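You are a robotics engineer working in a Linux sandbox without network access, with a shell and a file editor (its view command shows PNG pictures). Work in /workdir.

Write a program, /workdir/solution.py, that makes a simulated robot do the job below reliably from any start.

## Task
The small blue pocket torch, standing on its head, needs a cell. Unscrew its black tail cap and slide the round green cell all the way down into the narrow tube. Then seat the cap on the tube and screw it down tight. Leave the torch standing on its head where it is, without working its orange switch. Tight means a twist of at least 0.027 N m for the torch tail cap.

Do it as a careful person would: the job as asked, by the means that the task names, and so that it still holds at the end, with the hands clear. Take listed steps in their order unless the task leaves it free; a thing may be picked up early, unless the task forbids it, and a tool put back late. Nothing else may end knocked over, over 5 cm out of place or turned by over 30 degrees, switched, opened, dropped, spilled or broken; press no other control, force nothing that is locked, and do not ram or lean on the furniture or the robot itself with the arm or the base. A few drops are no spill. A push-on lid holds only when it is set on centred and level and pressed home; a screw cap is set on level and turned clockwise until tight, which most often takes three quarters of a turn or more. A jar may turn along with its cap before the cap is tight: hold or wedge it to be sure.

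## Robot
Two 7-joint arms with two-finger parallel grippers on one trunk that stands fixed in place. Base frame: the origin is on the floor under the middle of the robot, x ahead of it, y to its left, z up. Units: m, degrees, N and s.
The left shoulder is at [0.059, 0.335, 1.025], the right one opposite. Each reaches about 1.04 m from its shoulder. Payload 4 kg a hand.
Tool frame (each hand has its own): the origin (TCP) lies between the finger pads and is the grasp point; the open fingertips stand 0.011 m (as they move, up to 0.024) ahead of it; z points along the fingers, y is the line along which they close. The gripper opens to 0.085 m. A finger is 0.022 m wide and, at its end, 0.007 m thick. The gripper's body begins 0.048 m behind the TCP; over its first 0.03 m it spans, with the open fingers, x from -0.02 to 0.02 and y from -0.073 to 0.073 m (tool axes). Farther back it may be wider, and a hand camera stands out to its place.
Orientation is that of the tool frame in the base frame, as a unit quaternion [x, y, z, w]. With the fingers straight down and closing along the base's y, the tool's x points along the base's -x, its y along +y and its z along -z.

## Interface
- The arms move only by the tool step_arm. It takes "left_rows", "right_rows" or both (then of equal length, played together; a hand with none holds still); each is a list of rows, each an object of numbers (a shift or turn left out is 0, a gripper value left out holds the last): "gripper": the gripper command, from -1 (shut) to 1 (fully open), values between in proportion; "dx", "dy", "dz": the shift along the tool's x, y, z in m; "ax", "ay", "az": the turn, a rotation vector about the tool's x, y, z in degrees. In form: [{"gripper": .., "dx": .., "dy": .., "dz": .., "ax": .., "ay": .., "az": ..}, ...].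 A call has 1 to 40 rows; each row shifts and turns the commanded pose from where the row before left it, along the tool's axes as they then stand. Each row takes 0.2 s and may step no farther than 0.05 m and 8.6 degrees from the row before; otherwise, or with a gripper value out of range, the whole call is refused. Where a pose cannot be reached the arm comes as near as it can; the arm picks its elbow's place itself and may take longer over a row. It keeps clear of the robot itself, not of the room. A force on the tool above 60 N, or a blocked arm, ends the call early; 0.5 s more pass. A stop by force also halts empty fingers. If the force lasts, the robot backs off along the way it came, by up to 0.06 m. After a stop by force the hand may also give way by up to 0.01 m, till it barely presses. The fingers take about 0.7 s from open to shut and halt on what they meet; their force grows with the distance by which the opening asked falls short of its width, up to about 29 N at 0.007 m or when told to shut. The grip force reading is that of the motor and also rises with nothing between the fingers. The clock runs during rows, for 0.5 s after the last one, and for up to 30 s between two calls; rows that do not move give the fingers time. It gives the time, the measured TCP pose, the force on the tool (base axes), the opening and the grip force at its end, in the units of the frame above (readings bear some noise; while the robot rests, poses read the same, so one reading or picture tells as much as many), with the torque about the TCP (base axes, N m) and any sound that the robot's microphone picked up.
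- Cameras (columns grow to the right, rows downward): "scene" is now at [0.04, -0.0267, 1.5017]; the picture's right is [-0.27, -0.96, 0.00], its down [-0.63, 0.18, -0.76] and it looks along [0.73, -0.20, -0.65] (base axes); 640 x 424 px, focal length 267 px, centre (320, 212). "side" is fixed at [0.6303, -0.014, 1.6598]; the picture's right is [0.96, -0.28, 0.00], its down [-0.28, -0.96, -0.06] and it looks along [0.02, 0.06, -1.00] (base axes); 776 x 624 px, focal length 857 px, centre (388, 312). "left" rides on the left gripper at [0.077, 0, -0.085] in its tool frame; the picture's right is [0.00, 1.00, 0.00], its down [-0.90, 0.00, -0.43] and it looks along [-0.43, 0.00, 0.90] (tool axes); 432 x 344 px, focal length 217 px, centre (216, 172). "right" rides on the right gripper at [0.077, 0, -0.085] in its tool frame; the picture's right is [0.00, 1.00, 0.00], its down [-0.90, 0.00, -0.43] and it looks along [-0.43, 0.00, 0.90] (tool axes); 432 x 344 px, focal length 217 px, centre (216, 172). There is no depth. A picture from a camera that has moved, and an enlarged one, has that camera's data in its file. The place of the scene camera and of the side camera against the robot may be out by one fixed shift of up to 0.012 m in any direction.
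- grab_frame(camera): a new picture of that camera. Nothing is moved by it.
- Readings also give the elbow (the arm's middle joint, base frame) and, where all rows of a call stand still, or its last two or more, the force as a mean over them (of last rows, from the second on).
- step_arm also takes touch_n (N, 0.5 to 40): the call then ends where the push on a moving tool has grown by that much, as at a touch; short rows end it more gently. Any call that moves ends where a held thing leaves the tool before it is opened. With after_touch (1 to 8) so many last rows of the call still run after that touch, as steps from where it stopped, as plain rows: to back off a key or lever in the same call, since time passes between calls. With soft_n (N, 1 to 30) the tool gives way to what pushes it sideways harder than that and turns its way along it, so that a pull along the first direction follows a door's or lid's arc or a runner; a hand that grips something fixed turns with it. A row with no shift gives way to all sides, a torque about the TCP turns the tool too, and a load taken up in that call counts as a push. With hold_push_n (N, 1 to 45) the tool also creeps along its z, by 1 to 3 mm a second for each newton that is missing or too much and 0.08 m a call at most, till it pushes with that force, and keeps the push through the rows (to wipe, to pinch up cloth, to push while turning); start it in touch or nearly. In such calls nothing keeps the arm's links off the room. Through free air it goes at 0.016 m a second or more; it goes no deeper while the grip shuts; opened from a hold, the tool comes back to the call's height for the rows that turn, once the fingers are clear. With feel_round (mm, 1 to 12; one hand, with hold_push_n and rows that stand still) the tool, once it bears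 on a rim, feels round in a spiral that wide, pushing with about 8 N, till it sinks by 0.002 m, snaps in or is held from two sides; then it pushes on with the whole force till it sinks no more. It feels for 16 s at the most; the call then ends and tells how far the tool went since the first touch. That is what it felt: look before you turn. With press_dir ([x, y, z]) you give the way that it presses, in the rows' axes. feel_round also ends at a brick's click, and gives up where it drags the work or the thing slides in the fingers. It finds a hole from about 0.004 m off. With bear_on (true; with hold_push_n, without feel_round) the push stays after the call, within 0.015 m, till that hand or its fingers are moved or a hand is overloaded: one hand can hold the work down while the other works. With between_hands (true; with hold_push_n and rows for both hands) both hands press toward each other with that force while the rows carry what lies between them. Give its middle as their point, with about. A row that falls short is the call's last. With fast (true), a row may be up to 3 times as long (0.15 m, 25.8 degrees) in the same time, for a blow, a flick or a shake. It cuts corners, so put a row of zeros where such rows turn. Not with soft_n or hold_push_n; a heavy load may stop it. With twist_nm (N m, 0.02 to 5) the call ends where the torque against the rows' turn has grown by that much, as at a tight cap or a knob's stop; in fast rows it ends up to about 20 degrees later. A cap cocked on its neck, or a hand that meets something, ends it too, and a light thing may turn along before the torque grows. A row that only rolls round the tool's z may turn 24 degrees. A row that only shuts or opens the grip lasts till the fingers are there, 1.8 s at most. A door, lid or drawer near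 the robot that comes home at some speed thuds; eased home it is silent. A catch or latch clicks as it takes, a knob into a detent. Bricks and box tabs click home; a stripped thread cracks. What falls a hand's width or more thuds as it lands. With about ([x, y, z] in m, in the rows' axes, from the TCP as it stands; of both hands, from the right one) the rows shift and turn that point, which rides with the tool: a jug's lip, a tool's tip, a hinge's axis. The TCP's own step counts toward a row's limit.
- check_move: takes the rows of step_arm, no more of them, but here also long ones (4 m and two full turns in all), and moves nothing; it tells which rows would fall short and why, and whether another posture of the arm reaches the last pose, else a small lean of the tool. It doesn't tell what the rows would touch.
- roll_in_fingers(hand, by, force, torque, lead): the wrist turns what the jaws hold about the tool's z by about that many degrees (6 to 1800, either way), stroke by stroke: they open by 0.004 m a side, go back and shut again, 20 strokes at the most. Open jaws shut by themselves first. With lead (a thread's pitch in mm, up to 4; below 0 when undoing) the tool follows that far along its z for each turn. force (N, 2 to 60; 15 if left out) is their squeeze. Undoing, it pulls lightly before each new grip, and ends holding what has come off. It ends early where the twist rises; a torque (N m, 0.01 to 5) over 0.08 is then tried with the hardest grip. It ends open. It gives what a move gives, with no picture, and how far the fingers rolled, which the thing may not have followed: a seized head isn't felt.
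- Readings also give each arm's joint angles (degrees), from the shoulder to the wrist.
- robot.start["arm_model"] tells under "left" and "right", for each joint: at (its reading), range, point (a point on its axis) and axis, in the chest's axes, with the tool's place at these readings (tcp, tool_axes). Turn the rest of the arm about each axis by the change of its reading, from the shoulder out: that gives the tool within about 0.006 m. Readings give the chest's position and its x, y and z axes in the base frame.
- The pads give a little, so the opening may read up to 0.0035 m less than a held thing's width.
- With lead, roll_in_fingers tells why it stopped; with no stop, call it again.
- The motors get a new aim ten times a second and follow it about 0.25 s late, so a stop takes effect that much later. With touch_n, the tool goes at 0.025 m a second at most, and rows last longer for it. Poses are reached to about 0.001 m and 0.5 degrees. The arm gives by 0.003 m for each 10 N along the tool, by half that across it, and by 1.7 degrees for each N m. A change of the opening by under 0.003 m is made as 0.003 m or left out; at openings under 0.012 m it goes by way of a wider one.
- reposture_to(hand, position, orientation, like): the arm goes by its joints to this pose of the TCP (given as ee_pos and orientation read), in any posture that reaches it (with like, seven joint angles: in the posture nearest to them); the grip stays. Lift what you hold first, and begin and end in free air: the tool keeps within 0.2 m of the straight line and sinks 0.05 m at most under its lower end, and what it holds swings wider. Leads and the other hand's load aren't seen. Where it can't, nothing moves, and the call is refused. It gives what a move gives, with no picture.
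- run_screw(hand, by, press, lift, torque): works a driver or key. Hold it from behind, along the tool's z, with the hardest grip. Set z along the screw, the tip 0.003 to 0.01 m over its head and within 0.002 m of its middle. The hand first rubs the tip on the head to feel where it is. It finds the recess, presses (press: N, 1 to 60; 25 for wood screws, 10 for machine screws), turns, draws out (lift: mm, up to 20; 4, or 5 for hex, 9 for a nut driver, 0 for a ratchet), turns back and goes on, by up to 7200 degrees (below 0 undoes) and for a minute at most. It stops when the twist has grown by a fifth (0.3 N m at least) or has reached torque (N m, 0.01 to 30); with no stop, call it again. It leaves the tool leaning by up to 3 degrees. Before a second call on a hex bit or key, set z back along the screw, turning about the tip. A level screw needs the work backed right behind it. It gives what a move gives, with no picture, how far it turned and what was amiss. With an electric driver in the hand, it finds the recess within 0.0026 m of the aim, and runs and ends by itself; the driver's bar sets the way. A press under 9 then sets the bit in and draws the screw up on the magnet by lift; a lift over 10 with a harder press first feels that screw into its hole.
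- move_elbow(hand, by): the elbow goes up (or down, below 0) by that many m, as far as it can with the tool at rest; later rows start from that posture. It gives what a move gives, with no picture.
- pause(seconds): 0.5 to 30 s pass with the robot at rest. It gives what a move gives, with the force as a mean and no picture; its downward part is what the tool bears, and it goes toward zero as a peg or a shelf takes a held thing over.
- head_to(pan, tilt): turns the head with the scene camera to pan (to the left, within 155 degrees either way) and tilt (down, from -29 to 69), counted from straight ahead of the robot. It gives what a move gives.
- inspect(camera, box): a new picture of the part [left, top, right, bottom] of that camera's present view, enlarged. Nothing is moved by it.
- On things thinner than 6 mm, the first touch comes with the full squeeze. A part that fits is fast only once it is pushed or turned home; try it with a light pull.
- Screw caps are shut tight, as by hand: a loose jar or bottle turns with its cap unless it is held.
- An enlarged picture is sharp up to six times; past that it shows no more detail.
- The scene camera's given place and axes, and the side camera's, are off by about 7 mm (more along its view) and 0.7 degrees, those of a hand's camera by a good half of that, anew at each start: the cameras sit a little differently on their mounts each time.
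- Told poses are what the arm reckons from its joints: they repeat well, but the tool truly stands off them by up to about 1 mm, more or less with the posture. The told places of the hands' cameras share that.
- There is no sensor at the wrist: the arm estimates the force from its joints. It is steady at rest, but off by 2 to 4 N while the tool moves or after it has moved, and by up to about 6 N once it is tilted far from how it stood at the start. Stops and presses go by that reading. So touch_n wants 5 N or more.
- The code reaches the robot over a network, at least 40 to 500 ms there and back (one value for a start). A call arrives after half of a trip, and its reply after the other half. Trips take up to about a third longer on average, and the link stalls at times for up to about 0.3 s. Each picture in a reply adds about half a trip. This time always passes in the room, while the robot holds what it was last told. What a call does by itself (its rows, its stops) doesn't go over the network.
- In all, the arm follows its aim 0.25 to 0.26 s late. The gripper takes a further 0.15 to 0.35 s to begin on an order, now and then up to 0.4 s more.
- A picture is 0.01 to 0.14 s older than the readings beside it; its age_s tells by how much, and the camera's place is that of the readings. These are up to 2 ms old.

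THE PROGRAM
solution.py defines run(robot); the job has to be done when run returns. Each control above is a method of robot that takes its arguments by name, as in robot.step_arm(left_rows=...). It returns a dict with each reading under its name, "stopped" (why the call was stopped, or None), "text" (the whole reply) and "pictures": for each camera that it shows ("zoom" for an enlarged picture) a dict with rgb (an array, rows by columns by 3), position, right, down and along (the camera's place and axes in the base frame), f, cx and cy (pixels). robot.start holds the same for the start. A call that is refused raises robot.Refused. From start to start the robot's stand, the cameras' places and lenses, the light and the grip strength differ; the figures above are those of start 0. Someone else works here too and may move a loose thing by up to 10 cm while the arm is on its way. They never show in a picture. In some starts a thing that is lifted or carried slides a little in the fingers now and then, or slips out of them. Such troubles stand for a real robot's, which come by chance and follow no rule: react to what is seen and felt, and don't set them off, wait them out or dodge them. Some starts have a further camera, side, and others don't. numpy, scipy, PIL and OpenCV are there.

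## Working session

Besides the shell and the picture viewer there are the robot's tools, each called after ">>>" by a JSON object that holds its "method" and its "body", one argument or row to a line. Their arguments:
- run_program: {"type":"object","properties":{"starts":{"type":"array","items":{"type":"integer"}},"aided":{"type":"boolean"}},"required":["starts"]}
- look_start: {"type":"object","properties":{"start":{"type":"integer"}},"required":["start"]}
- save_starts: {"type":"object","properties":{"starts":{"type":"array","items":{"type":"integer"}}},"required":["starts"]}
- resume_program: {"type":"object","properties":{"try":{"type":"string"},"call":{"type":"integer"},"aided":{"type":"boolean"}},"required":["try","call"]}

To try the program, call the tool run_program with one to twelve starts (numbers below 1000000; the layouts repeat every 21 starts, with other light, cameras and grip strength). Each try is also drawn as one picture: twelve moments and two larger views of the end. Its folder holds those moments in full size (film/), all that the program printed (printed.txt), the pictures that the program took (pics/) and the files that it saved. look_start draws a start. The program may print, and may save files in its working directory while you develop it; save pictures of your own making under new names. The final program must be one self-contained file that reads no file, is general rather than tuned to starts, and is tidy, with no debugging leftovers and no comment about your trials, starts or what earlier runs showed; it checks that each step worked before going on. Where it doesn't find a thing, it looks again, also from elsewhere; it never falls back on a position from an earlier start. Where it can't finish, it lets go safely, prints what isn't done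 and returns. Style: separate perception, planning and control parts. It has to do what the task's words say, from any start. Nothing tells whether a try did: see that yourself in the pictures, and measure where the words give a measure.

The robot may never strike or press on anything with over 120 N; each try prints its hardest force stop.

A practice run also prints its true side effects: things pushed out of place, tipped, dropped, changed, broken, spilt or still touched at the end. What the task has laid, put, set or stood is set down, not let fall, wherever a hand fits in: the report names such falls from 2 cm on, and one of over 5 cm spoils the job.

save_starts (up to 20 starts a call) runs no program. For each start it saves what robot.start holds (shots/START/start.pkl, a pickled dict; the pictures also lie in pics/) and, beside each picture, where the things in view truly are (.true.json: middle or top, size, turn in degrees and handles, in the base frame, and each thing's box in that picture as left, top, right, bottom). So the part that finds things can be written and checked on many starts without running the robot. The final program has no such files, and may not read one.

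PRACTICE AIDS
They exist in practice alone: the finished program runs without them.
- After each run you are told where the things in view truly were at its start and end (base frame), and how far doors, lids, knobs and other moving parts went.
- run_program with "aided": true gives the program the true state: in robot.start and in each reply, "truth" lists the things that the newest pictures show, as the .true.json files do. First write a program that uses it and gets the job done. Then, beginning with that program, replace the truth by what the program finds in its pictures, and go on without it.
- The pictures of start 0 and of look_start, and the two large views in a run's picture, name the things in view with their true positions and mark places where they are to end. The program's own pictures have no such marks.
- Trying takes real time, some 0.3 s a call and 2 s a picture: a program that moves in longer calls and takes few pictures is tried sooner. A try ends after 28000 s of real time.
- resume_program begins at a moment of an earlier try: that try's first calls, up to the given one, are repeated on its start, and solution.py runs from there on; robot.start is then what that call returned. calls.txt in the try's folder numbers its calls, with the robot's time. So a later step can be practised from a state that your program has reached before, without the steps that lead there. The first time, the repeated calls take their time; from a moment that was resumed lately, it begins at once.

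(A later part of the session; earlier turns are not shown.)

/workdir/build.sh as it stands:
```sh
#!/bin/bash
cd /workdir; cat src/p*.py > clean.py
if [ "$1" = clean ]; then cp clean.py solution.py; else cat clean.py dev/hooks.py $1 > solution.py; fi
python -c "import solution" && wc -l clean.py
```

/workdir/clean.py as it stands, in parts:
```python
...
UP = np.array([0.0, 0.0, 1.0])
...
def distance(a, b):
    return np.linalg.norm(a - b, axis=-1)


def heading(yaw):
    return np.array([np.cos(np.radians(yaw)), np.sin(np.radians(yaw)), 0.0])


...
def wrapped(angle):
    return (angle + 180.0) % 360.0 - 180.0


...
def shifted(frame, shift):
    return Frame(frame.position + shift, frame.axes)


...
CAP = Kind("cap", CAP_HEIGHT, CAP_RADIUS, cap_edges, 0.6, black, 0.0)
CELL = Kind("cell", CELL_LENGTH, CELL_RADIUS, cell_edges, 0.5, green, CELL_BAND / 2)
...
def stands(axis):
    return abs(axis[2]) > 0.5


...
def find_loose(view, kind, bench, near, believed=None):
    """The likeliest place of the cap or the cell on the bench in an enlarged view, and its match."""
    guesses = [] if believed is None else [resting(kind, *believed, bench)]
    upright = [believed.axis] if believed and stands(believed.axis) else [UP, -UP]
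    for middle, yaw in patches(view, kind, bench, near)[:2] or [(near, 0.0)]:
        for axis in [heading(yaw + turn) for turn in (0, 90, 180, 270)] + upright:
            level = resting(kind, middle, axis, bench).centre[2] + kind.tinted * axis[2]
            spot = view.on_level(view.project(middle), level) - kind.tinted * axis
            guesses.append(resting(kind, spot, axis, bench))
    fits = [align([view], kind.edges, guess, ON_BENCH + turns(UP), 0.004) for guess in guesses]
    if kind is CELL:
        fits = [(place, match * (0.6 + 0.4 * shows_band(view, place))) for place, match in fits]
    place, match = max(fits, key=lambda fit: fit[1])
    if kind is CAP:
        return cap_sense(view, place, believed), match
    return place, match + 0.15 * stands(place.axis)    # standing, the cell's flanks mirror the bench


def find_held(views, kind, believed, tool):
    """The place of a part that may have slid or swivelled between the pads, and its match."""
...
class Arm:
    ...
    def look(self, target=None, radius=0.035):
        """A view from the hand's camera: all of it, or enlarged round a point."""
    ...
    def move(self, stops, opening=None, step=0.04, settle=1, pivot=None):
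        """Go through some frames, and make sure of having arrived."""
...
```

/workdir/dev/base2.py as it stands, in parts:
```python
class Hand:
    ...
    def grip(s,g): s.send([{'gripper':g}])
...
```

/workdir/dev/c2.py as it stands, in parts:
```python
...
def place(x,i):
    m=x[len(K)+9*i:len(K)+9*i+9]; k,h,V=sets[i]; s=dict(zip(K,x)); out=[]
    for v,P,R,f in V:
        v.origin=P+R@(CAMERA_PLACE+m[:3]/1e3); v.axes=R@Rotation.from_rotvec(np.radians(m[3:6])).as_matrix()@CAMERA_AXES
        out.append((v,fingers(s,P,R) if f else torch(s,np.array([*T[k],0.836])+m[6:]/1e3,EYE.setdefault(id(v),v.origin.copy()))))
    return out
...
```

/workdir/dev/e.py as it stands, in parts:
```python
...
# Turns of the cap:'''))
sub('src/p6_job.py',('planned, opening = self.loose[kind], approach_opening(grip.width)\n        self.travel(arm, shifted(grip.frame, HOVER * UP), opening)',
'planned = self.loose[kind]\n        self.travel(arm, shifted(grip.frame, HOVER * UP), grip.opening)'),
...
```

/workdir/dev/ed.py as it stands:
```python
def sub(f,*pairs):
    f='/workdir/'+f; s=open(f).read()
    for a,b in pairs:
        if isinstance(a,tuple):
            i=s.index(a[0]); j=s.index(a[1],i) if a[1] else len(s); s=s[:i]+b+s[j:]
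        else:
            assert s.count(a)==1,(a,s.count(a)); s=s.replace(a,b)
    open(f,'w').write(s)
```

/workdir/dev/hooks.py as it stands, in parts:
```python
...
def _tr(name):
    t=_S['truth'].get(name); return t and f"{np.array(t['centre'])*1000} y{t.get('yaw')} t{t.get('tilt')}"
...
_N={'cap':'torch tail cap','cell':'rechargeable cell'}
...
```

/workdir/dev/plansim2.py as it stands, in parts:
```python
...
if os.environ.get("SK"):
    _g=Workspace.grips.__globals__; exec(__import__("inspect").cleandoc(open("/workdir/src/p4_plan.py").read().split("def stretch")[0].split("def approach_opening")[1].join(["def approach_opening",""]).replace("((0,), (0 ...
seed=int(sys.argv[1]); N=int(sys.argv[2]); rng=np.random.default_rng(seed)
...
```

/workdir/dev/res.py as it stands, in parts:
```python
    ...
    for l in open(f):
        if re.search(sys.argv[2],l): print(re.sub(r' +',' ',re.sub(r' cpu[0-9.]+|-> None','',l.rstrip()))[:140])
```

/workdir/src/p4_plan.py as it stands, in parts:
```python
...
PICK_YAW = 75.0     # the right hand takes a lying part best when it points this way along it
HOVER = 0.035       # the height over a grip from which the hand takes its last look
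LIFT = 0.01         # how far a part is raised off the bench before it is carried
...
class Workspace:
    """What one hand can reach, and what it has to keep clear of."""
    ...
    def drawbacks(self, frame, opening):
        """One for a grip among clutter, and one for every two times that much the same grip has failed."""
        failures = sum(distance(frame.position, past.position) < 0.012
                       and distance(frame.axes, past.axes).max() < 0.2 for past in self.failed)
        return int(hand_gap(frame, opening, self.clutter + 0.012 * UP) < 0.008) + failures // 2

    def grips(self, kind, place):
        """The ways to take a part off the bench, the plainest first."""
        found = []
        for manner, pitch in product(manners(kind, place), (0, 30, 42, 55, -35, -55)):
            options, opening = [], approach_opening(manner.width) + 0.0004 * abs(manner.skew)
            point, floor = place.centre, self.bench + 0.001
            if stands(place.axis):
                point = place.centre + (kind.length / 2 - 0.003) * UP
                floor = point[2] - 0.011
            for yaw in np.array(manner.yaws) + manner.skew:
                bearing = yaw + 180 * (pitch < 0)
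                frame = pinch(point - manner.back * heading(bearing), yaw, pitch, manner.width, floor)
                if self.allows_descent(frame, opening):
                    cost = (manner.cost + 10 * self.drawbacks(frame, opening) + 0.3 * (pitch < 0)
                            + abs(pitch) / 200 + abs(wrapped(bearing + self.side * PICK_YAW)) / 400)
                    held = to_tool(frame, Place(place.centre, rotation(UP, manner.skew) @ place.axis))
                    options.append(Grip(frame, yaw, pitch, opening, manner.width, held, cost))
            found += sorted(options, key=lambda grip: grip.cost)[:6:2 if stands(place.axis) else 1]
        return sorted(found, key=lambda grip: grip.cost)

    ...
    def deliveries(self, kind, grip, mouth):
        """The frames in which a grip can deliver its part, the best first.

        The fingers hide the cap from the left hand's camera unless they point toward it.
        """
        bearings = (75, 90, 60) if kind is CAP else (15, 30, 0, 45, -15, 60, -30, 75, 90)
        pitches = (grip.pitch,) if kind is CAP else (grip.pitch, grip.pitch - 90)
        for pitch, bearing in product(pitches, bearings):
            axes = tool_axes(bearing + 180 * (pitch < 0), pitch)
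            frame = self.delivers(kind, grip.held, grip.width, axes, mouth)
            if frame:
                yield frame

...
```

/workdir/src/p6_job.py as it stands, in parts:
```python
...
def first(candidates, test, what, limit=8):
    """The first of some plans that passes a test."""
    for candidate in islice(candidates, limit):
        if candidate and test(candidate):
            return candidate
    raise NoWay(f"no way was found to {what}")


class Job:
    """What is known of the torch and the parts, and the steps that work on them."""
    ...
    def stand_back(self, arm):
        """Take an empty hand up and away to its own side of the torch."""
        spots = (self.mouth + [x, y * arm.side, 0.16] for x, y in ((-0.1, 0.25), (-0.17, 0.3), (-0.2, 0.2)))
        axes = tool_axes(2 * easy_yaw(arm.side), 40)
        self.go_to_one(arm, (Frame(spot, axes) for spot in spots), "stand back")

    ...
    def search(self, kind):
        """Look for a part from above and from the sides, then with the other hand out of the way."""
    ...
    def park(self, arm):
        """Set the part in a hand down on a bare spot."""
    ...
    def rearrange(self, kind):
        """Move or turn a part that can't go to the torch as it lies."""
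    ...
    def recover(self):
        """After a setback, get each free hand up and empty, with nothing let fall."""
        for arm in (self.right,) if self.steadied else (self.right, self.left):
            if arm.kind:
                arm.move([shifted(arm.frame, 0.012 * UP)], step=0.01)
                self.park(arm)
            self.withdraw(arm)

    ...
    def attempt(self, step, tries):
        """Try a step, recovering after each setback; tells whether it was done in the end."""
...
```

View /workdir/viz/m.png

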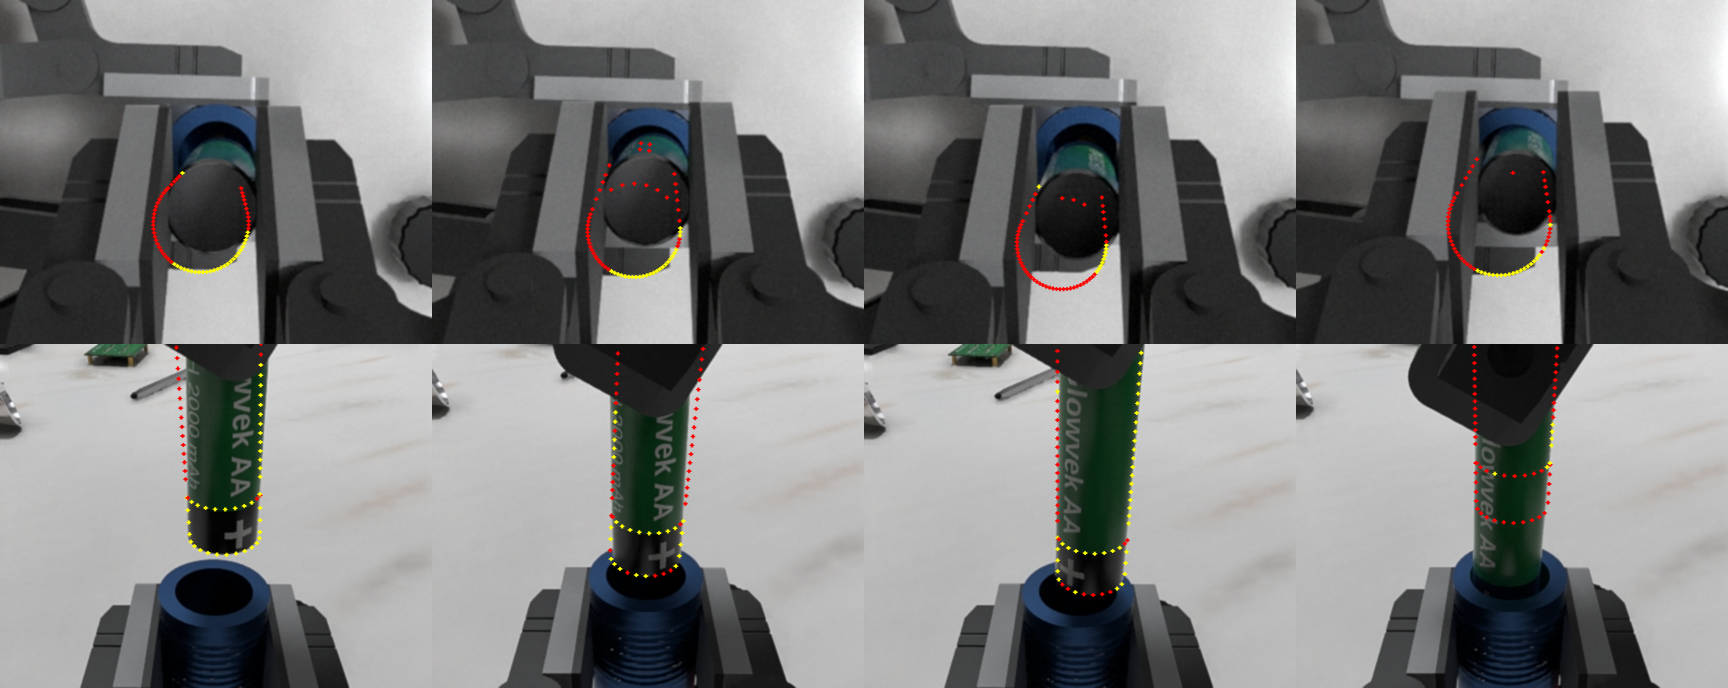

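```bash
cd /workdir/dev && python - <<'EOF'
from ed import sub
sub('src/p4_plan.py',
('''HOVER = 0.035 ''','''FEED_YAW = 15.0     # and it feeds the cell into the tube best when it points this way
HOVER = 0.035 '''),
('''        """The ways to take a part off the bench, the plainest first."""
        found = []
''','''        """The ways to take a part off the bench, the plainest first.

        A standing cell is best taken with the camera underneath, from where it sees the cell's flank.
        """
        found, underneath = [], kind is CELL and stands(place.axis)
        handiest = -self.side * (FEED_YAW if underneath else PICK_YAW)
'''),
('''                    cost = (manner.cost + 10 * self.drawbacks(frame, opening) + 0.3 * (pitch < 0)
                            + abs(pitch) / 200 + abs(wrapped(bearing + self.side * PICK_YAW)) / 400)
''','''                    cost = (manner.cost + 10 * self.drawbacks(frame, opening) + abs(pitch) / 200
                            + 0.3 * ((pitch < 0) != underneath) + abs(wrapped(bearing - handiest)) / 400)
'''),
('''        bearings = (75, 90, 60) if kind is CAP else (15, 30, 0, 45, -15, 60, -30, 75, 90)
        pitches = (grip.pitch,) if kind is CAP else (grip.pitch, grip.pitch - 90)
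''','''        if kind is CAP:
            pitches, bearings = [grip.pitch], PICK_YAW + np.array([0, 15, -15])
        else:
            pitches = [grip.pitch, grip.pitch - 90]
            bearings = FEED_YAW + np.array([0, 15, -15, 30, -30, 45, -45, 60, 75])
'''))
sub('src/p6_job.py',
('''                arm.move([shifted(arm.frame, 0.012 * UP)], step=0.01)
                self.park(arm)''','''                arm.move([shifted(arm.frame, 0.02 * UP)], step=0.01)
                self.park(arm)'''))
EOF
cat > standing.py <<'EOF'

def scenario(robot):
    global effort
    job=Job(robot); job.attempt(job.survey,4); job.attempt(job.take_cap_off,6)
    rng=np.random.default_rng(int(abs(robot.start['right_ee_pos'][0])*1e4)); e=effort; fs=Workspace.free_spots
    def spots(s,kind,mouth):
        out=[]
        while len(out)<6:
            p=mouth+rng.uniform(0.07,0.22)*heading(rng.uniform(-150,-40))
            if distance(s.obstacles[:,:2],p[:2]).min()>0.04 and distance(s.clutter[:,:2],p[:2]).min()>0.03: out.append(p)
        return out
    effort=lambda k,p: 0 if p.axis[2]>0.5 else 3; Workspace.free_spots=spots
    def stand():
        if CELL not in job.loose: job.search(CELL)
        job.rearrange(CELL)
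    job.attempt(stand,3)
    effort=e; Workspace.free_spots=fs; print('DROP stood',_tr(_N['cell']))
    job.stand_back(job.right); job.loose.pop(CELL,None)
    ok=job.attempt(job.put_cell_in,14); job.left.look(); print(ok,_tr(_N['cell']))
EOF
cd ..; ./build.sh dev/standing.py
```

```text
1627 clean.py
```

>>> {"method": "run_program", "body": {
  "starts": [66,62,67,71,72,70],
  "aided": true
}}

```text
start 66: the program ran to its end; ended at 175 s after 130 calls; force stops 0; side effects: pocket torch is still touched; picture: runs/044_start66/film.png
truly, at the start (base frame, m): pocket torch middle [0.73, 0.1, 0.798], turned -90.0 degrees; rechargeable cell middle [0.71, -0.05, 0.767], turned 90.0 degrees; pocket torch tube top [0.73, 0.1, 0.79], turned -90.0 degrees; torch tail cap middle [0.73, 0.1, 0.844], turned -90.0 degrees; pocket torch switch middle [0.715, 0.1, 0.802], slid to -0.0 (shut 0.0, open 0.006)
truly, at the end (base frame, m): pocket torch middle [0.73, 0.1, 0.798], turned -89.0 degrees; rechargeable cell middle [0.73, 0.1, 0.815], turned 32.0 degrees; pocket torch tube top [0.73, 0.1, 0.79], turned -89.0 degrees; pocket torch switch middle [0.715, 0.1, 0.802], slid to -0.0 (shut 0.0, open 0.006); torch tail cap middle [0.717, 0.031, 0.768], turned -75.0 degrees; treble knob middle [0.899, 0.152, 0.771], turned to 50.0 degrees (shut -135.0, open 135.0); bass knob middle [0.904, 0.133, 0.771], turned to -0.0 degrees (shut -135.0, open 135.0); volume knob middle [0.908, 0.114, 0.771], turned to 70.0 degrees (shut 0.0, open 270.0); amplifier middle [0.957, 0.145, 0.77], turned 102.0 degrees; phone middle [0.951, 0.036, 0.764], turned -78.0 degrees; red clip middle [0.979, -0.079, 0.764], turned 164.0 degrees; red clip jaw middle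 [0.98, -0.079, 0.767], turned to -0.0 degrees (shut 0.0, open 14.0); black test lead middle [1.05, 0.054, 0.765]; red torch lead middle [1.0, -0.106, 0.775]; small black clip jaw middle [1.035, -0.057, 0.767], turned to -0.0 degrees (shut 0.0, open 14.0); small black clip middle [1.034, -0.057, 0.764], turned 140.0 degrees
truly, parts that move: pocket torch switch slides from 0 (shut) to 6 (open) mm: -0 at the start, -0 to -0 on the way, -0 at the end; bass knob turns from -135 (shut) to 135 (open) degrees: -0 at the start, -0 to -0 on the way, -0 at the end; treble knob turns from -135 (shut) to 135 (open) degrees: 50 at the start, 50 to 50 on the way, 50 at the end; volume knob turns from 0 (shut) to 270 (open) degrees: 70 at the start, 70 to 70 on the way, 70 at the end; red clip jaw turns from 0 (shut) to 14 (open) degrees: -0 at the start, -0 to -0 on the way, -0 at the end; small black clip jaw turns from 0 (shut) to 14 (open) degrees: -0 at the start, -0 to -0 on the way, -0 at the end
0 setbacks; True [730. 100. 815.] y32.0 t90

start 62: the program ran to its end; ended at 134 s after 107 calls; force stops 0; side effects: pocket torch is still touched; picture: runs/044_start62/film.png
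truly, at the start (base frame, m): pocket torch middle [0.73, 0.05, 0.798], turned -90.0 degrees; rechargeable cell middle [0.71, -0.1, 0.767], turned 90.0 degrees; pocket torch tube top [0.73, 0.05, 0.79], turned -90.0 degrees; torch tail cap middle [0.73, 0.05, 0.844], turned -90.0 degrees; pocket torch switch middle [0.715, 0.05, 0.802], slid to -0.0 (shut 0.0, open 0.006)
truly, at the end (base frame, m): pocket torch middle [0.73, 0.05, 0.798], turned -89.0 degrees; rechargeable cell middle [0.73, 0.05, 0.815], turned -81.0 degrees; pocket torch tube top [0.73, 0.05, 0.79], turned -89.0 degrees; pocket torch switch middle [0.715, 0.05, 0.802], slid to -0.0 (shut 0.0, open 0.006); torch tail cap middle [0.719, -0.02, 0.768], turned -76.0 degrees; treble knob middle [0.899, 0.102, 0.771], turned to 50.0 degrees (shut -135.0, open 135.0); bass knob middle [0.904, 0.083, 0.771], turned to -0.0 degrees (shut -135.0, open 135.0); volume knob middle [0.908, 0.064, 0.771], turned to 70.0 degrees (shut 0.0, open 270.0); amplifier middle [0.957, 0.095, 0.77], turned 102.0 degrees; phone middle [0.951, -0.014, 0.764], turned -78.0 degrees; red clip jaw middle [0.98, -0.129, 0.767], turned to -0.0 degrees (shut 0.0, open 14.0); red clip middle [0.979, -0.129, 0.764], turned 164.0 degrees; black test lead middle [1.05, 0.004, 0.765]; small black clip jaw middle [1.035, -0.107, 0.767], turned to -0.0 degrees (shut 0.0, open 14.0); small black clip middle [1.034, -0.107, 0.764], turned 140.0 degrees; torch reflector middle [0.961, -0.207, 0.777], turned -58.0 degrees
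truly, parts that move: pocket torch switch slides from 0 (shut) to 6 (open) mm: -0 at the start, -0 to -0 on the way, -0 at the end; volume knob turns from 0 (shut) to 270 (open) degrees: 70 at the start, 70 to 70 on the way, 70 at the end; bass knob turns from -135 (shut) to 135 (open) degrees: -0 at the start, -0 to -0 on the way, -0 at the end; treble knob turns from -135 (shut) to 135 (open) degrees: 50 at the start, 50 to 50 on the way, 50 at the end; red clip jaw turns from 0 (shut) to 14 (open) degrees: -0 at the start, -0 to -0 on the way, -0 at the end; small black clip jaw turns from 0 (shut) to 14 (open) degrees: -0 at the start, -0 to -0 on the way, -0 at the end; cell tester sliding contact slides from 0 (shut) to 12 (open) mm: 0 at the start, 0 to 0 on the way, 0 at the end
0 setbacks; True [730.  50. 815.] y-81.0 t90

start 67: the program ran to its end; ended at 134 s after 108 calls; force stops 0; side effects: pocket torch is still touched; picture: runs/044_start67/film.png
truly, at the start (base frame, m): pocket torch middle [0.68, 0.1, 0.798], turned -90.0 degrees; rechargeable cell middle [0.66, -0.05, 0.767], turned 90.0 degrees; pocket torch tube top [0.68, 0.1, 0.79], turned -90.0 degrees; torch tail cap middle [0.68, 0.1, 0.844], turned -90.0 degrees; pocket torch switch middle [0.665, 0.1, 0.802], slid to -0.0 (shut 0.0, open 0.006)
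truly, at the end (base frame, m): pocket torch middle [0.68, 0.1, 0.798], turned -89.0 degrees; rechargeable cell middle [0.679, 0.101, 0.815], turned -38.0 degrees; pocket torch tube top [0.68, 0.1, 0.79], turned -89.0 degrees; pocket torch switch middle [0.665, 0.1, 0.802], slid to -0.0 (shut 0.0, open 0.006); torch tail cap middle [0.667, 0.033, 0.768], turned -74.0 degrees; treble knob middle [0.849, 0.152, 0.771], turned to 50.0 degrees (shut -135.0, open 135.0); bass knob middle [0.854, 0.133, 0.771], turned to -0.0 degrees (shut -135.0, open 135.0); volume knob middle [0.858, 0.114, 0.771], turned to 70.0 degrees (shut 0.0, open 270.0); amplifier middle [0.907, 0.145, 0.77], turned 102.0 degrees; phone middle [0.901, 0.036, 0.764], turned -78.0 degrees; red clip jaw middle [0.93, -0.079, 0.767], turned to -0.0 degrees (shut 0.0, open 14.0); red clip middle [0.929, -0.079, 0.764], turned 164.0 degrees; black test lead middle [1.0, 0.054, 0.765]; small black clip jaw middle [0.985, -0.057, 0.767], turned to -0.0 degrees (shut 0.0, open 14.0); small black clip middle [0.984, -0.057, 0.764], turned 140.0 degrees; torch reflector middle [0.911, -0.157, 0.777], turned -58.0 degrees
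truly, parts that move: pocket torch switch slides from 0 (shut) to 6 (open) mm: -0 at the start, -0 to -0 on the way, -0 at the end; bass knob turns from -135 (shut) to 135 (open) degrees: -0 at the start, -0 to -0 on the way, -0 at the end; volume knob turns from 0 (shut) to 270 (open) degrees: 70 at the start, 70 to 70 on the way, 70 at the end; treble knob turns from -135 (shut) to 135 (open) degrees: 50 at the start, 50 to 50 on the way, 50 at the end; red clip jaw turns from 0 (shut) to 14 (open) degrees: -0 at the start, -0 to -0 on the way, -0 at the end; small black clip jaw turns from 0 (shut) to 14 (open) degrees: -0 at the start, -0 to -0 on the way, -0 at the end; cell tester sliding contact slides from 0 (shut) to 12 (open) mm: 0 at the start, 0 to 0 on the way, 0 at the end
0 setbacks; True [679. 101. 815.] y-38.0 t90

start 71: the program ran to its end; ended at 120 s after 108 calls; force stops 0; side effects: pocket torch is still touched; picture: runs/044_start71/film.png
truly, at the start (base frame, m): pocket torch middle [0.73, 0.05, 0.798], turned -90.0 degrees; rechargeable cell middle [0.71, -0.1, 0.767], turned 90.0 degrees; pocket torch tube top [0.73, 0.05, 0.79], turned -90.0 degrees; torch tail cap middle [0.73, 0.05, 0.844], turned -90.0 degrees; pocket torch switch middle [0.715, 0.05, 0.802], slid to -0.0 (shut 0.0, open 0.006)
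truly, at the end (base frame, m): pocket torch middle [0.73, 0.049, 0.798], turned -90.0 degrees; rechargeable cell middle [0.73, 0.05, 0.815], turned -92.0 degrees; pocket torch tube top [0.73, 0.049, 0.79], turned -90.0 degrees; pocket torch switch middle [0.715, 0.049, 0.802], slid to -0.0 (shut 0.0, open 0.006); torch tail cap middle [0.718, -0.018, 0.768], turned -74.0 degrees; treble knob middle [0.899, 0.102, 0.771], turned to 50.0 degrees (shut -135.0, open 135.0); bass knob middle [0.904, 0.083, 0.771], turned to -0.0 degrees (shut -135.0, open 135.0); volume knob middle [0.908, 0.064, 0.771], turned to 70.0 degrees (shut 0.0, open 270.0); amplifier middle [0.957, 0.095, 0.77], turned 102.0 degrees; phone middle [0.951, -0.014, 0.764], turned -78.0 degrees; red clip middle [0.979, -0.129, 0.764], turned 164.0 degrees; red clip jaw middle [0.98, -0.129, 0.767], turned to -0.0 degrees (shut 0.0, open 14.0); black test lead middle [1.05, 0.004, 0.765]; small black clip jaw middle [1.035, -0.107, 0.767], turned to -0.0 degrees (shut 0.0, open 14.0); small black clip middle [1.034, -0.107, 0.764], turned 140.0 degrees; torch reflector middle [0.961, -0.207, 0.777], turned -58.0 degrees
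truly, parts that move: pocket torch switch slides from 0 (shut) to 6 (open) mm: -0 at the start, -0 to -0 on the way, -0 at the end; bass knob turns from -135 (shut) to 135 (open) degrees: -0 at the start, -0 to -0 on the way, -0 at the end; volume knob turns from 0 (shut) to 270 (open) degrees: 70 at the start, 70 to 70 on the way, 70 at the end; treble knob turns from -135 (shut) to 135 (open) degrees: 50 at the start, 50 to 50 on the way, 50 at the end; red clip jaw turns from 0 (shut) to 14 (open) degrees: -0 at the start, -0 to -0 on the way, -0 at the end; small black clip jaw turns from 0 (shut) to 14 (open) degrees: -0 at the start, -0 to -0 on the way, -0 at the end; cell tester sliding contact slides from 0 (shut) to 12 (open) mm: 0 at the start, 0 to 0 on the way, 0 at the end
0 setbacks; True [730.  50. 815.] y-91.0 t90

start 72: the program ran to its end; ended at 141 s after 104 calls; force stops 0; side effects: pocket torch is still touched; picture: runs/044_start72/film.png
truly, at the start (base frame, m): pocket torch middle [0.73, 0.1, 0.798], turned -90.0 degrees; rechargeable cell middle [0.71, -0.05, 0.767], turned 90.0 degrees; pocket torch tube top [0.73, 0.1, 0.79], turned -90.0 degrees; torch tail cap middle [0.73, 0.1, 0.844], turned -90.0 degrees; pocket torch switch middle [0.715, 0.1, 0.802], slid to -0.0 (shut 0.0, open 0.006)
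truly, at the end (base frame, m): pocket torch middle [0.73, 0.1, 0.798], turned -89.0 degrees; rechargeable cell middle [0.73, 0.101, 0.815], turned 10.0 degrees; pocket torch tube top [0.73, 0.1, 0.79], turned -89.0 degrees; pocket torch switch middle [0.715, 0.1, 0.802], slid to -0.0 (shut 0.0, open 0.006); torch tail cap middle [0.719, 0.031, 0.768], turned -75.0 degrees; treble knob middle [0.899, 0.152, 0.771], turned to 50.0 degrees (shut -135.0, open 135.0); bass knob middle [0.904, 0.133, 0.771], turned to -0.0 degrees (shut -135.0, open 135.0); volume knob middle [0.908, 0.114, 0.771], turned to 70.0 degrees (shut 0.0, open 270.0); amplifier middle [0.957, 0.145, 0.77], turned 102.0 degrees; phone middle [0.951, 0.036, 0.764], turned -78.0 degrees; amplifier power plug middle [1.013, 0.181, 0.77], turned 102.0 degrees; red clip jaw middle [0.98, -0.079, 0.767], turned to -0.0 degrees (shut 0.0, open 14.0); red clip middle [0.979, -0.079, 0.764], turned 164.0 degrees; black test lead middle [1.05, 0.054, 0.765]; red torch lead middle [1.0, -0.106, 0.775]; small black clip jaw middle [1.035, -0.057, 0.767], turned to -0.0 degrees (shut 0.0, open 14.0)
truly, parts that move: pocket torch switch slides from 0 (shut) to 6 (open) mm: -0 at the start, -0 to -0 on the way, -0 at the end; volume knob turns from 0 (shut) to 270 (open) degrees: 70 at the start, 70 to 70 on the way, 70 at the end; bass knob turns from -135 (shut) to 135 (open) degrees: -0 at the start, -0 to -0 on the way, -0 at the end; treble knob turns from -135 (shut) to 135 (open) degrees: 50 at the start, 50 to 50 on the way, 50 at the end; red clip jaw turns from 0 (shut) to 14 (open) degrees: -0 at the start, -0 to -0 on the way, -0 at the end; cell tester sliding contact slides from 0 (shut) to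 12 (open) mm: 0 at the start, 0 to 0 on the way, 0 at the end; small black clip jaw turns from 0 (shut) to 14 (open) degrees: -0 at the start, -0 to -0 on the way, -0 at the end
0 setbacks; True [730. 101. 815.] y11.0 t90

start 70: the program ran to its end; ended at 135 s after 102 calls; force stops 0; side effects: pocket torch is still touched; picture: runs/044_start70/film.png
truly, at the start (base frame, m): pocket torch middle [0.68, 0.1, 0.798], turned -90.0 degrees; rechargeable cell middle [0.66, -0.05, 0.767], turned 90.0 degrees; pocket torch tube top [0.68, 0.1, 0.79], turned -90.0 degrees; torch tail cap middle [0.68, 0.1, 0.844], turned -90.0 degrees; pocket torch switch middle [0.665, 0.1, 0.802], slid to -0.0 (shut 0.0, open 0.006)
truly, at the end (base frame, m): pocket torch middle [0.68, 0.1, 0.798], turned -88.0 degrees; rechargeable cell middle [0.681, 0.1, 0.815], turned -124.0 degrees; pocket torch tube top [0.68, 0.099, 0.79], turned -88.0 degrees; pocket torch switch middle [0.665, 0.099, 0.803], slid to -0.0 (shut 0.0, open 0.006); torch tail cap middle [0.669, 0.03, 0.768], turned -75.0 degrees; treble knob middle [0.849, 0.152, 0.771], turned to 50.0 degrees (shut -135.0, open 135.0); bass knob middle [0.854, 0.133, 0.771], turned to -0.0 degrees (shut -135.0, open 135.0); volume knob middle [0.858, 0.114, 0.771], turned to 70.0 degrees (shut 0.0, open 270.0); amplifier middle [0.907, 0.145, 0.77], turned 102.0 degrees; phone middle [0.901, 0.036, 0.764], turned -78.0 degrees; red clip jaw middle [0.93, -0.079, 0.767], turned to -0.0 degrees (shut 0.0, open 14.0); red clip middle [0.929, -0.079, 0.764], turned 164.0 degrees; black test lead middle [1.0, 0.054, 0.765]; small black clip jaw middle [0.985, -0.057, 0.767], turned to -0.0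 degrees (shut 0.0, open 14.0); small black clip middle [0.984, -0.057, 0.764], turned 140.0 degrees; torch reflector middle [0.911, -0.157, 0.777], turned -58.0 degrees
truly, parts that move: pocket torch switch slides from 0 (shut) to 6 (open) mm: -0 at the start, -0 to -0 on the way, -0 at the end; bass knob turns from -135 (shut) to 135 (open) degrees: -0 at the start, -0 to -0 on the way, -0 at the end; treble knob turns from -135 (shut) to 135 (open) degrees: 50 at the start, 50 to 50 on the way, 50 at the end; volume knob turns from 0 (shut) to 270 (open) degrees: 70 at the start, 70 to 70 on the way, 70 at the end; red clip jaw turns from 0 (shut) to 14 (open) degrees: -0 at the start, -0 to -0 on the way, -0 at the end; small black clip jaw turns from 0 (shut) to 14 (open) degrees: -0 at the start, -0 to -0 on the way, -0 at the end; phone power button slides from 0 (shut) to 0 (open) mm: -0 at the start, -0 to -0 on the way, -0 at the end
0 setbacks; True [681. 100. 815.] y-124.0 t90
```

```bash
cd /workdir; cp dev/candidate_043.py solution.py; for r in runs/044_*; do echo == $r; sed -n '/DROP/,$p' $r/log.txt | grep -E "DROP|Setback|see_held|pick_up|study|rearr|search|stopped|True" | sed -E 's/ cpu[0-9.]+//; s/-> None//; s/ +/ /g; s/ el .*//' | cut -c1-150; done
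```

```text
== runs/044_start62
DROP stood [627. -12. 785.] y-154.0 t90
 106.7 study(right cell [896.2 1. 766.4]) -> False None T [627. -12. 785.] y-154.0 t90 v26
 110.6 study(right cell [636.8 -13. 766.4]) -> True [627.6 -11.3 784.4] ax(y0 t0.0) T [627. -12. 785.] y-154.0 t90 v28
 110.6 search(cell) v28
 115.7 study(right cell [627.6 -11.3 784.4]) -> True [627. -11.4 784.4] ax(y0 t0.0) T [627. -12. 785.] y-154.0 t90 v29
 121.1 pick_up(right cell G(y-165 p-35 w0.014 c0.17))
 124.1 see_held(cell) -> [729.6 49.8 873.4] ax(y-128 t0.4) q0.60 off [-0.3 -0.9 38. ] T [730. 49. 873.] y-85.0 t90 v31
 126.6 see_held(cell) -> [729.6 50.6 863.5] ax(y36 t0.2) q0.49 off [-0.3 -0. 28.1] T [730. 50. 864.] y-121.0 t90 v33
True [730. 50. 815.] y-81.0 t90
== runs/044_start66
DROP stood [599. -77. 785.] y-155.0 t90
 115.0 study(right cell [607.8 -77.9 766.6]) -> False None T [599. -77. 785.] y-155.0 t90 v26
 115.0 study(right cell [607. -77.1 766.6]) -> False None T [599. -77. 785.] y-155.0 t90 v28
 115.0 study(right cell [896.4 51.6 766.6]) -> False None T [599. -77. 785.] y-155.0 t90 v29
 127.7 study(right cell [894.3 50.7 766.6]) -> False None T [599. -77. 785.] y-155.0 t90 v32
 132.2 study(right cell [597.2 -65.2 766.6]) -> True [598.2 -74.8 784.6] ax(y0 t0.0) T [599. -77. 785.] y-155.0 t90 v34
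 132.2 search(cell) v34
 154.2 study(right cell [598.2 -74.8 784.6]) -> True [599.8 -75.3 785.2] ax(y0 t0.0) T [599. -77. 785.] y-155.0 t90 v39
 160.2 pick_up(right cell G(y-165 p-35 w0.014 c0.17))
 163.9 see_held(cell) -> [727.6 101.1 873.6] ax(y53 t0.1) q0.54 off [-1.5 -0. 37.5] T [728. 100. 873.] y111.0 t90 v41
 166.9 see_held(cell) -> [729. 101.3 865. ] ax(y63 t0.1) q0.46 off [-0.2 0.2 28.8] T [730. 100. 864.] y110.0 t90 v43
True [730. 100. 815.] y32.0 t90
== runs/044_start67
DROP stood [ 660. -105. 785.] y-155.0 t90
 110.7 study(right cell [ 672.3 -105.4 766.6]) -> True [ 662.9 -103.8 784.6] ax(y0 t0.0) T [ 660. -105. 785.] y-155.0 t90 v29
 110.7 search(cell) v29
 115.5 study(right cell [ 662.9 -103.8 784.6]) -> True [ 663.2 -103.2 784.6] ax(y0 t0.0) T [ 660. -105. 785.] y-155.0 t90 v30
 120.8 pick_up(right cell G(y-165 p-35 w0.014 c0.17))
 124.1 see_held(cell) -> [678.4 99.9 872.8] ax(y80 t0.2) q0.58 off [-2.3 -0.9 37.2] T [678. 100. 873.] y112.0 t90 v32
 126.5 see_held(cell) -> [680.6 100.5 865.4] ax(y-59 t0.3) q0.53 off [-0.1 -0.3 29.7] T [680. 100. 865.] y99.0 t89 v34
True [679. 101. 815.] y-38.0 t90
== runs/044_start70
DROP stood [813. -71. 785.] y-154.0 t90
 108.0 study(right cell [ 904.1 -368.6 768. ]) -> False None T [813. -71. 785.] y-154.0 t90 v25
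 108.0 study(right cell [844.7 52.3 768. ]) -> False None T [813. -71. 785.] y-154.0 t90 v26
 112.7 study(right cell [821.8 -73. 768. ]) -> True [813.2 -70.7 786. ] ax(y0 t0.0) T [813. -71. 785.] y-154.0 t90 v28
 112.7 search(cell) v28
 117.4 study(right cell [813.2 -70.7 786. ]) -> True [813.7 -71.2 786. ] ax(y0 t0.0) T [813. -71. 785.] y-154.0 t90 v29
 123.2 pick_up(right cell G(y-165 p-35 w0.014 c0.17))
 126.8 see_held(cell) -> [682.2 99. 870.6] ax(y-1 t0.7) q0.65 off [ 0.4 -0.3 33.6] T [681. 100. 869.] y166.0 t89 v31
True [681. 100. 815.] y-124.0 t90
== runs/044_start71
DROP stood [ 757. -160. 785.] y-159.0 t90
 94.3 study(right cell [892. 0.8 766.4]) -> False None T [ 757. -160. 785.] y-159.0 t90 v25
 97.5 study(right cell [ 765.5 -164.2 766.4]) -> True [ 756.9 -162.2 784.4] ax(y0 t0.0) T [ 757. -160. 785.] y-159.0 t90 v27
 97.5 search(cell) v27
 101.8 study(right cell [ 756.9 -162.2 784.4]) -> True [ 758.8 -160. 784.4] ax(y0 t0.0) T [ 757. -160. 785.] y-159.0 t90 v28
 106.6 pick_up(right cell G(y-165 p-35 w0.014 c0.17))
 109.9 see_held(cell) -> [725.5 49.4 873.8] ax(y-145 t0.1) q0.58 off [-3.1 -0.2 38.4] T [727. 49. 873.] y-76.0 t90 v30
 112.1 see_held(cell) -> [729. 49. 863.7] ax(y-164 t0.6) q0.51 off [ 0.4 -0.6 28.3] T [730. 49. 864.] y-77.0 t91 v32
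 114.0 see_held(cell) -> [728.6 49.4 864.2] ax(y-117 t0.2) q0.50 off [-0.1 -0.2 28.8] T [730. 49. 864.] y-125.0 t90 v34
True [730. 50. 815.] y-91.0 t90
== runs/044_start72
DROP stood [795. -65. 785.] y-139.0 t90
 110.6 study(right cell [896. 52. 766.8]) -> False None T [795. -65. 785.] y-139.0 t90 v25
 115.4 study(right cell [804.7 -66.9 766.8]) -> True [795.6 -65.5 784.8] ax(y0 t0.0) T [795. -65. 785.] y-139.0 t90 v27
 115.4 search(cell) v27
 120.4 study(right cell [795.6 -65.5 784.8]) -> True [796.4 -65.7 784.8] ax(y0 t0.0) T [795. -65. 785.] y-139.0 t90 v28
 126.7 pick_up(right cell G(y-165 p-35 w0.014 c0.17))
 130.3 see_held(cell) -> [730.2 99.4 873.1] ax(y115 t0.2) q0.61 off [-1.1 -0.2 37.3] T [729. 100. 873.] y110.0 t90 v30
 133.1 see_held(cell) -> [731.7 99.5 864.2] ax(y110 t0.2) q0.54 off [ 0.3 -0.1 28.4] T [731. 100. 864.] y111.0 t90 v32
True [730. 101. 815.] y11.0 t90
```

```bash
cd /workdir && ./build.sh clean && cp solution.py dev/candidate_045.py && awk 'length>110' solution.py | wc -l
```

```text
1627 clean.py
0
```

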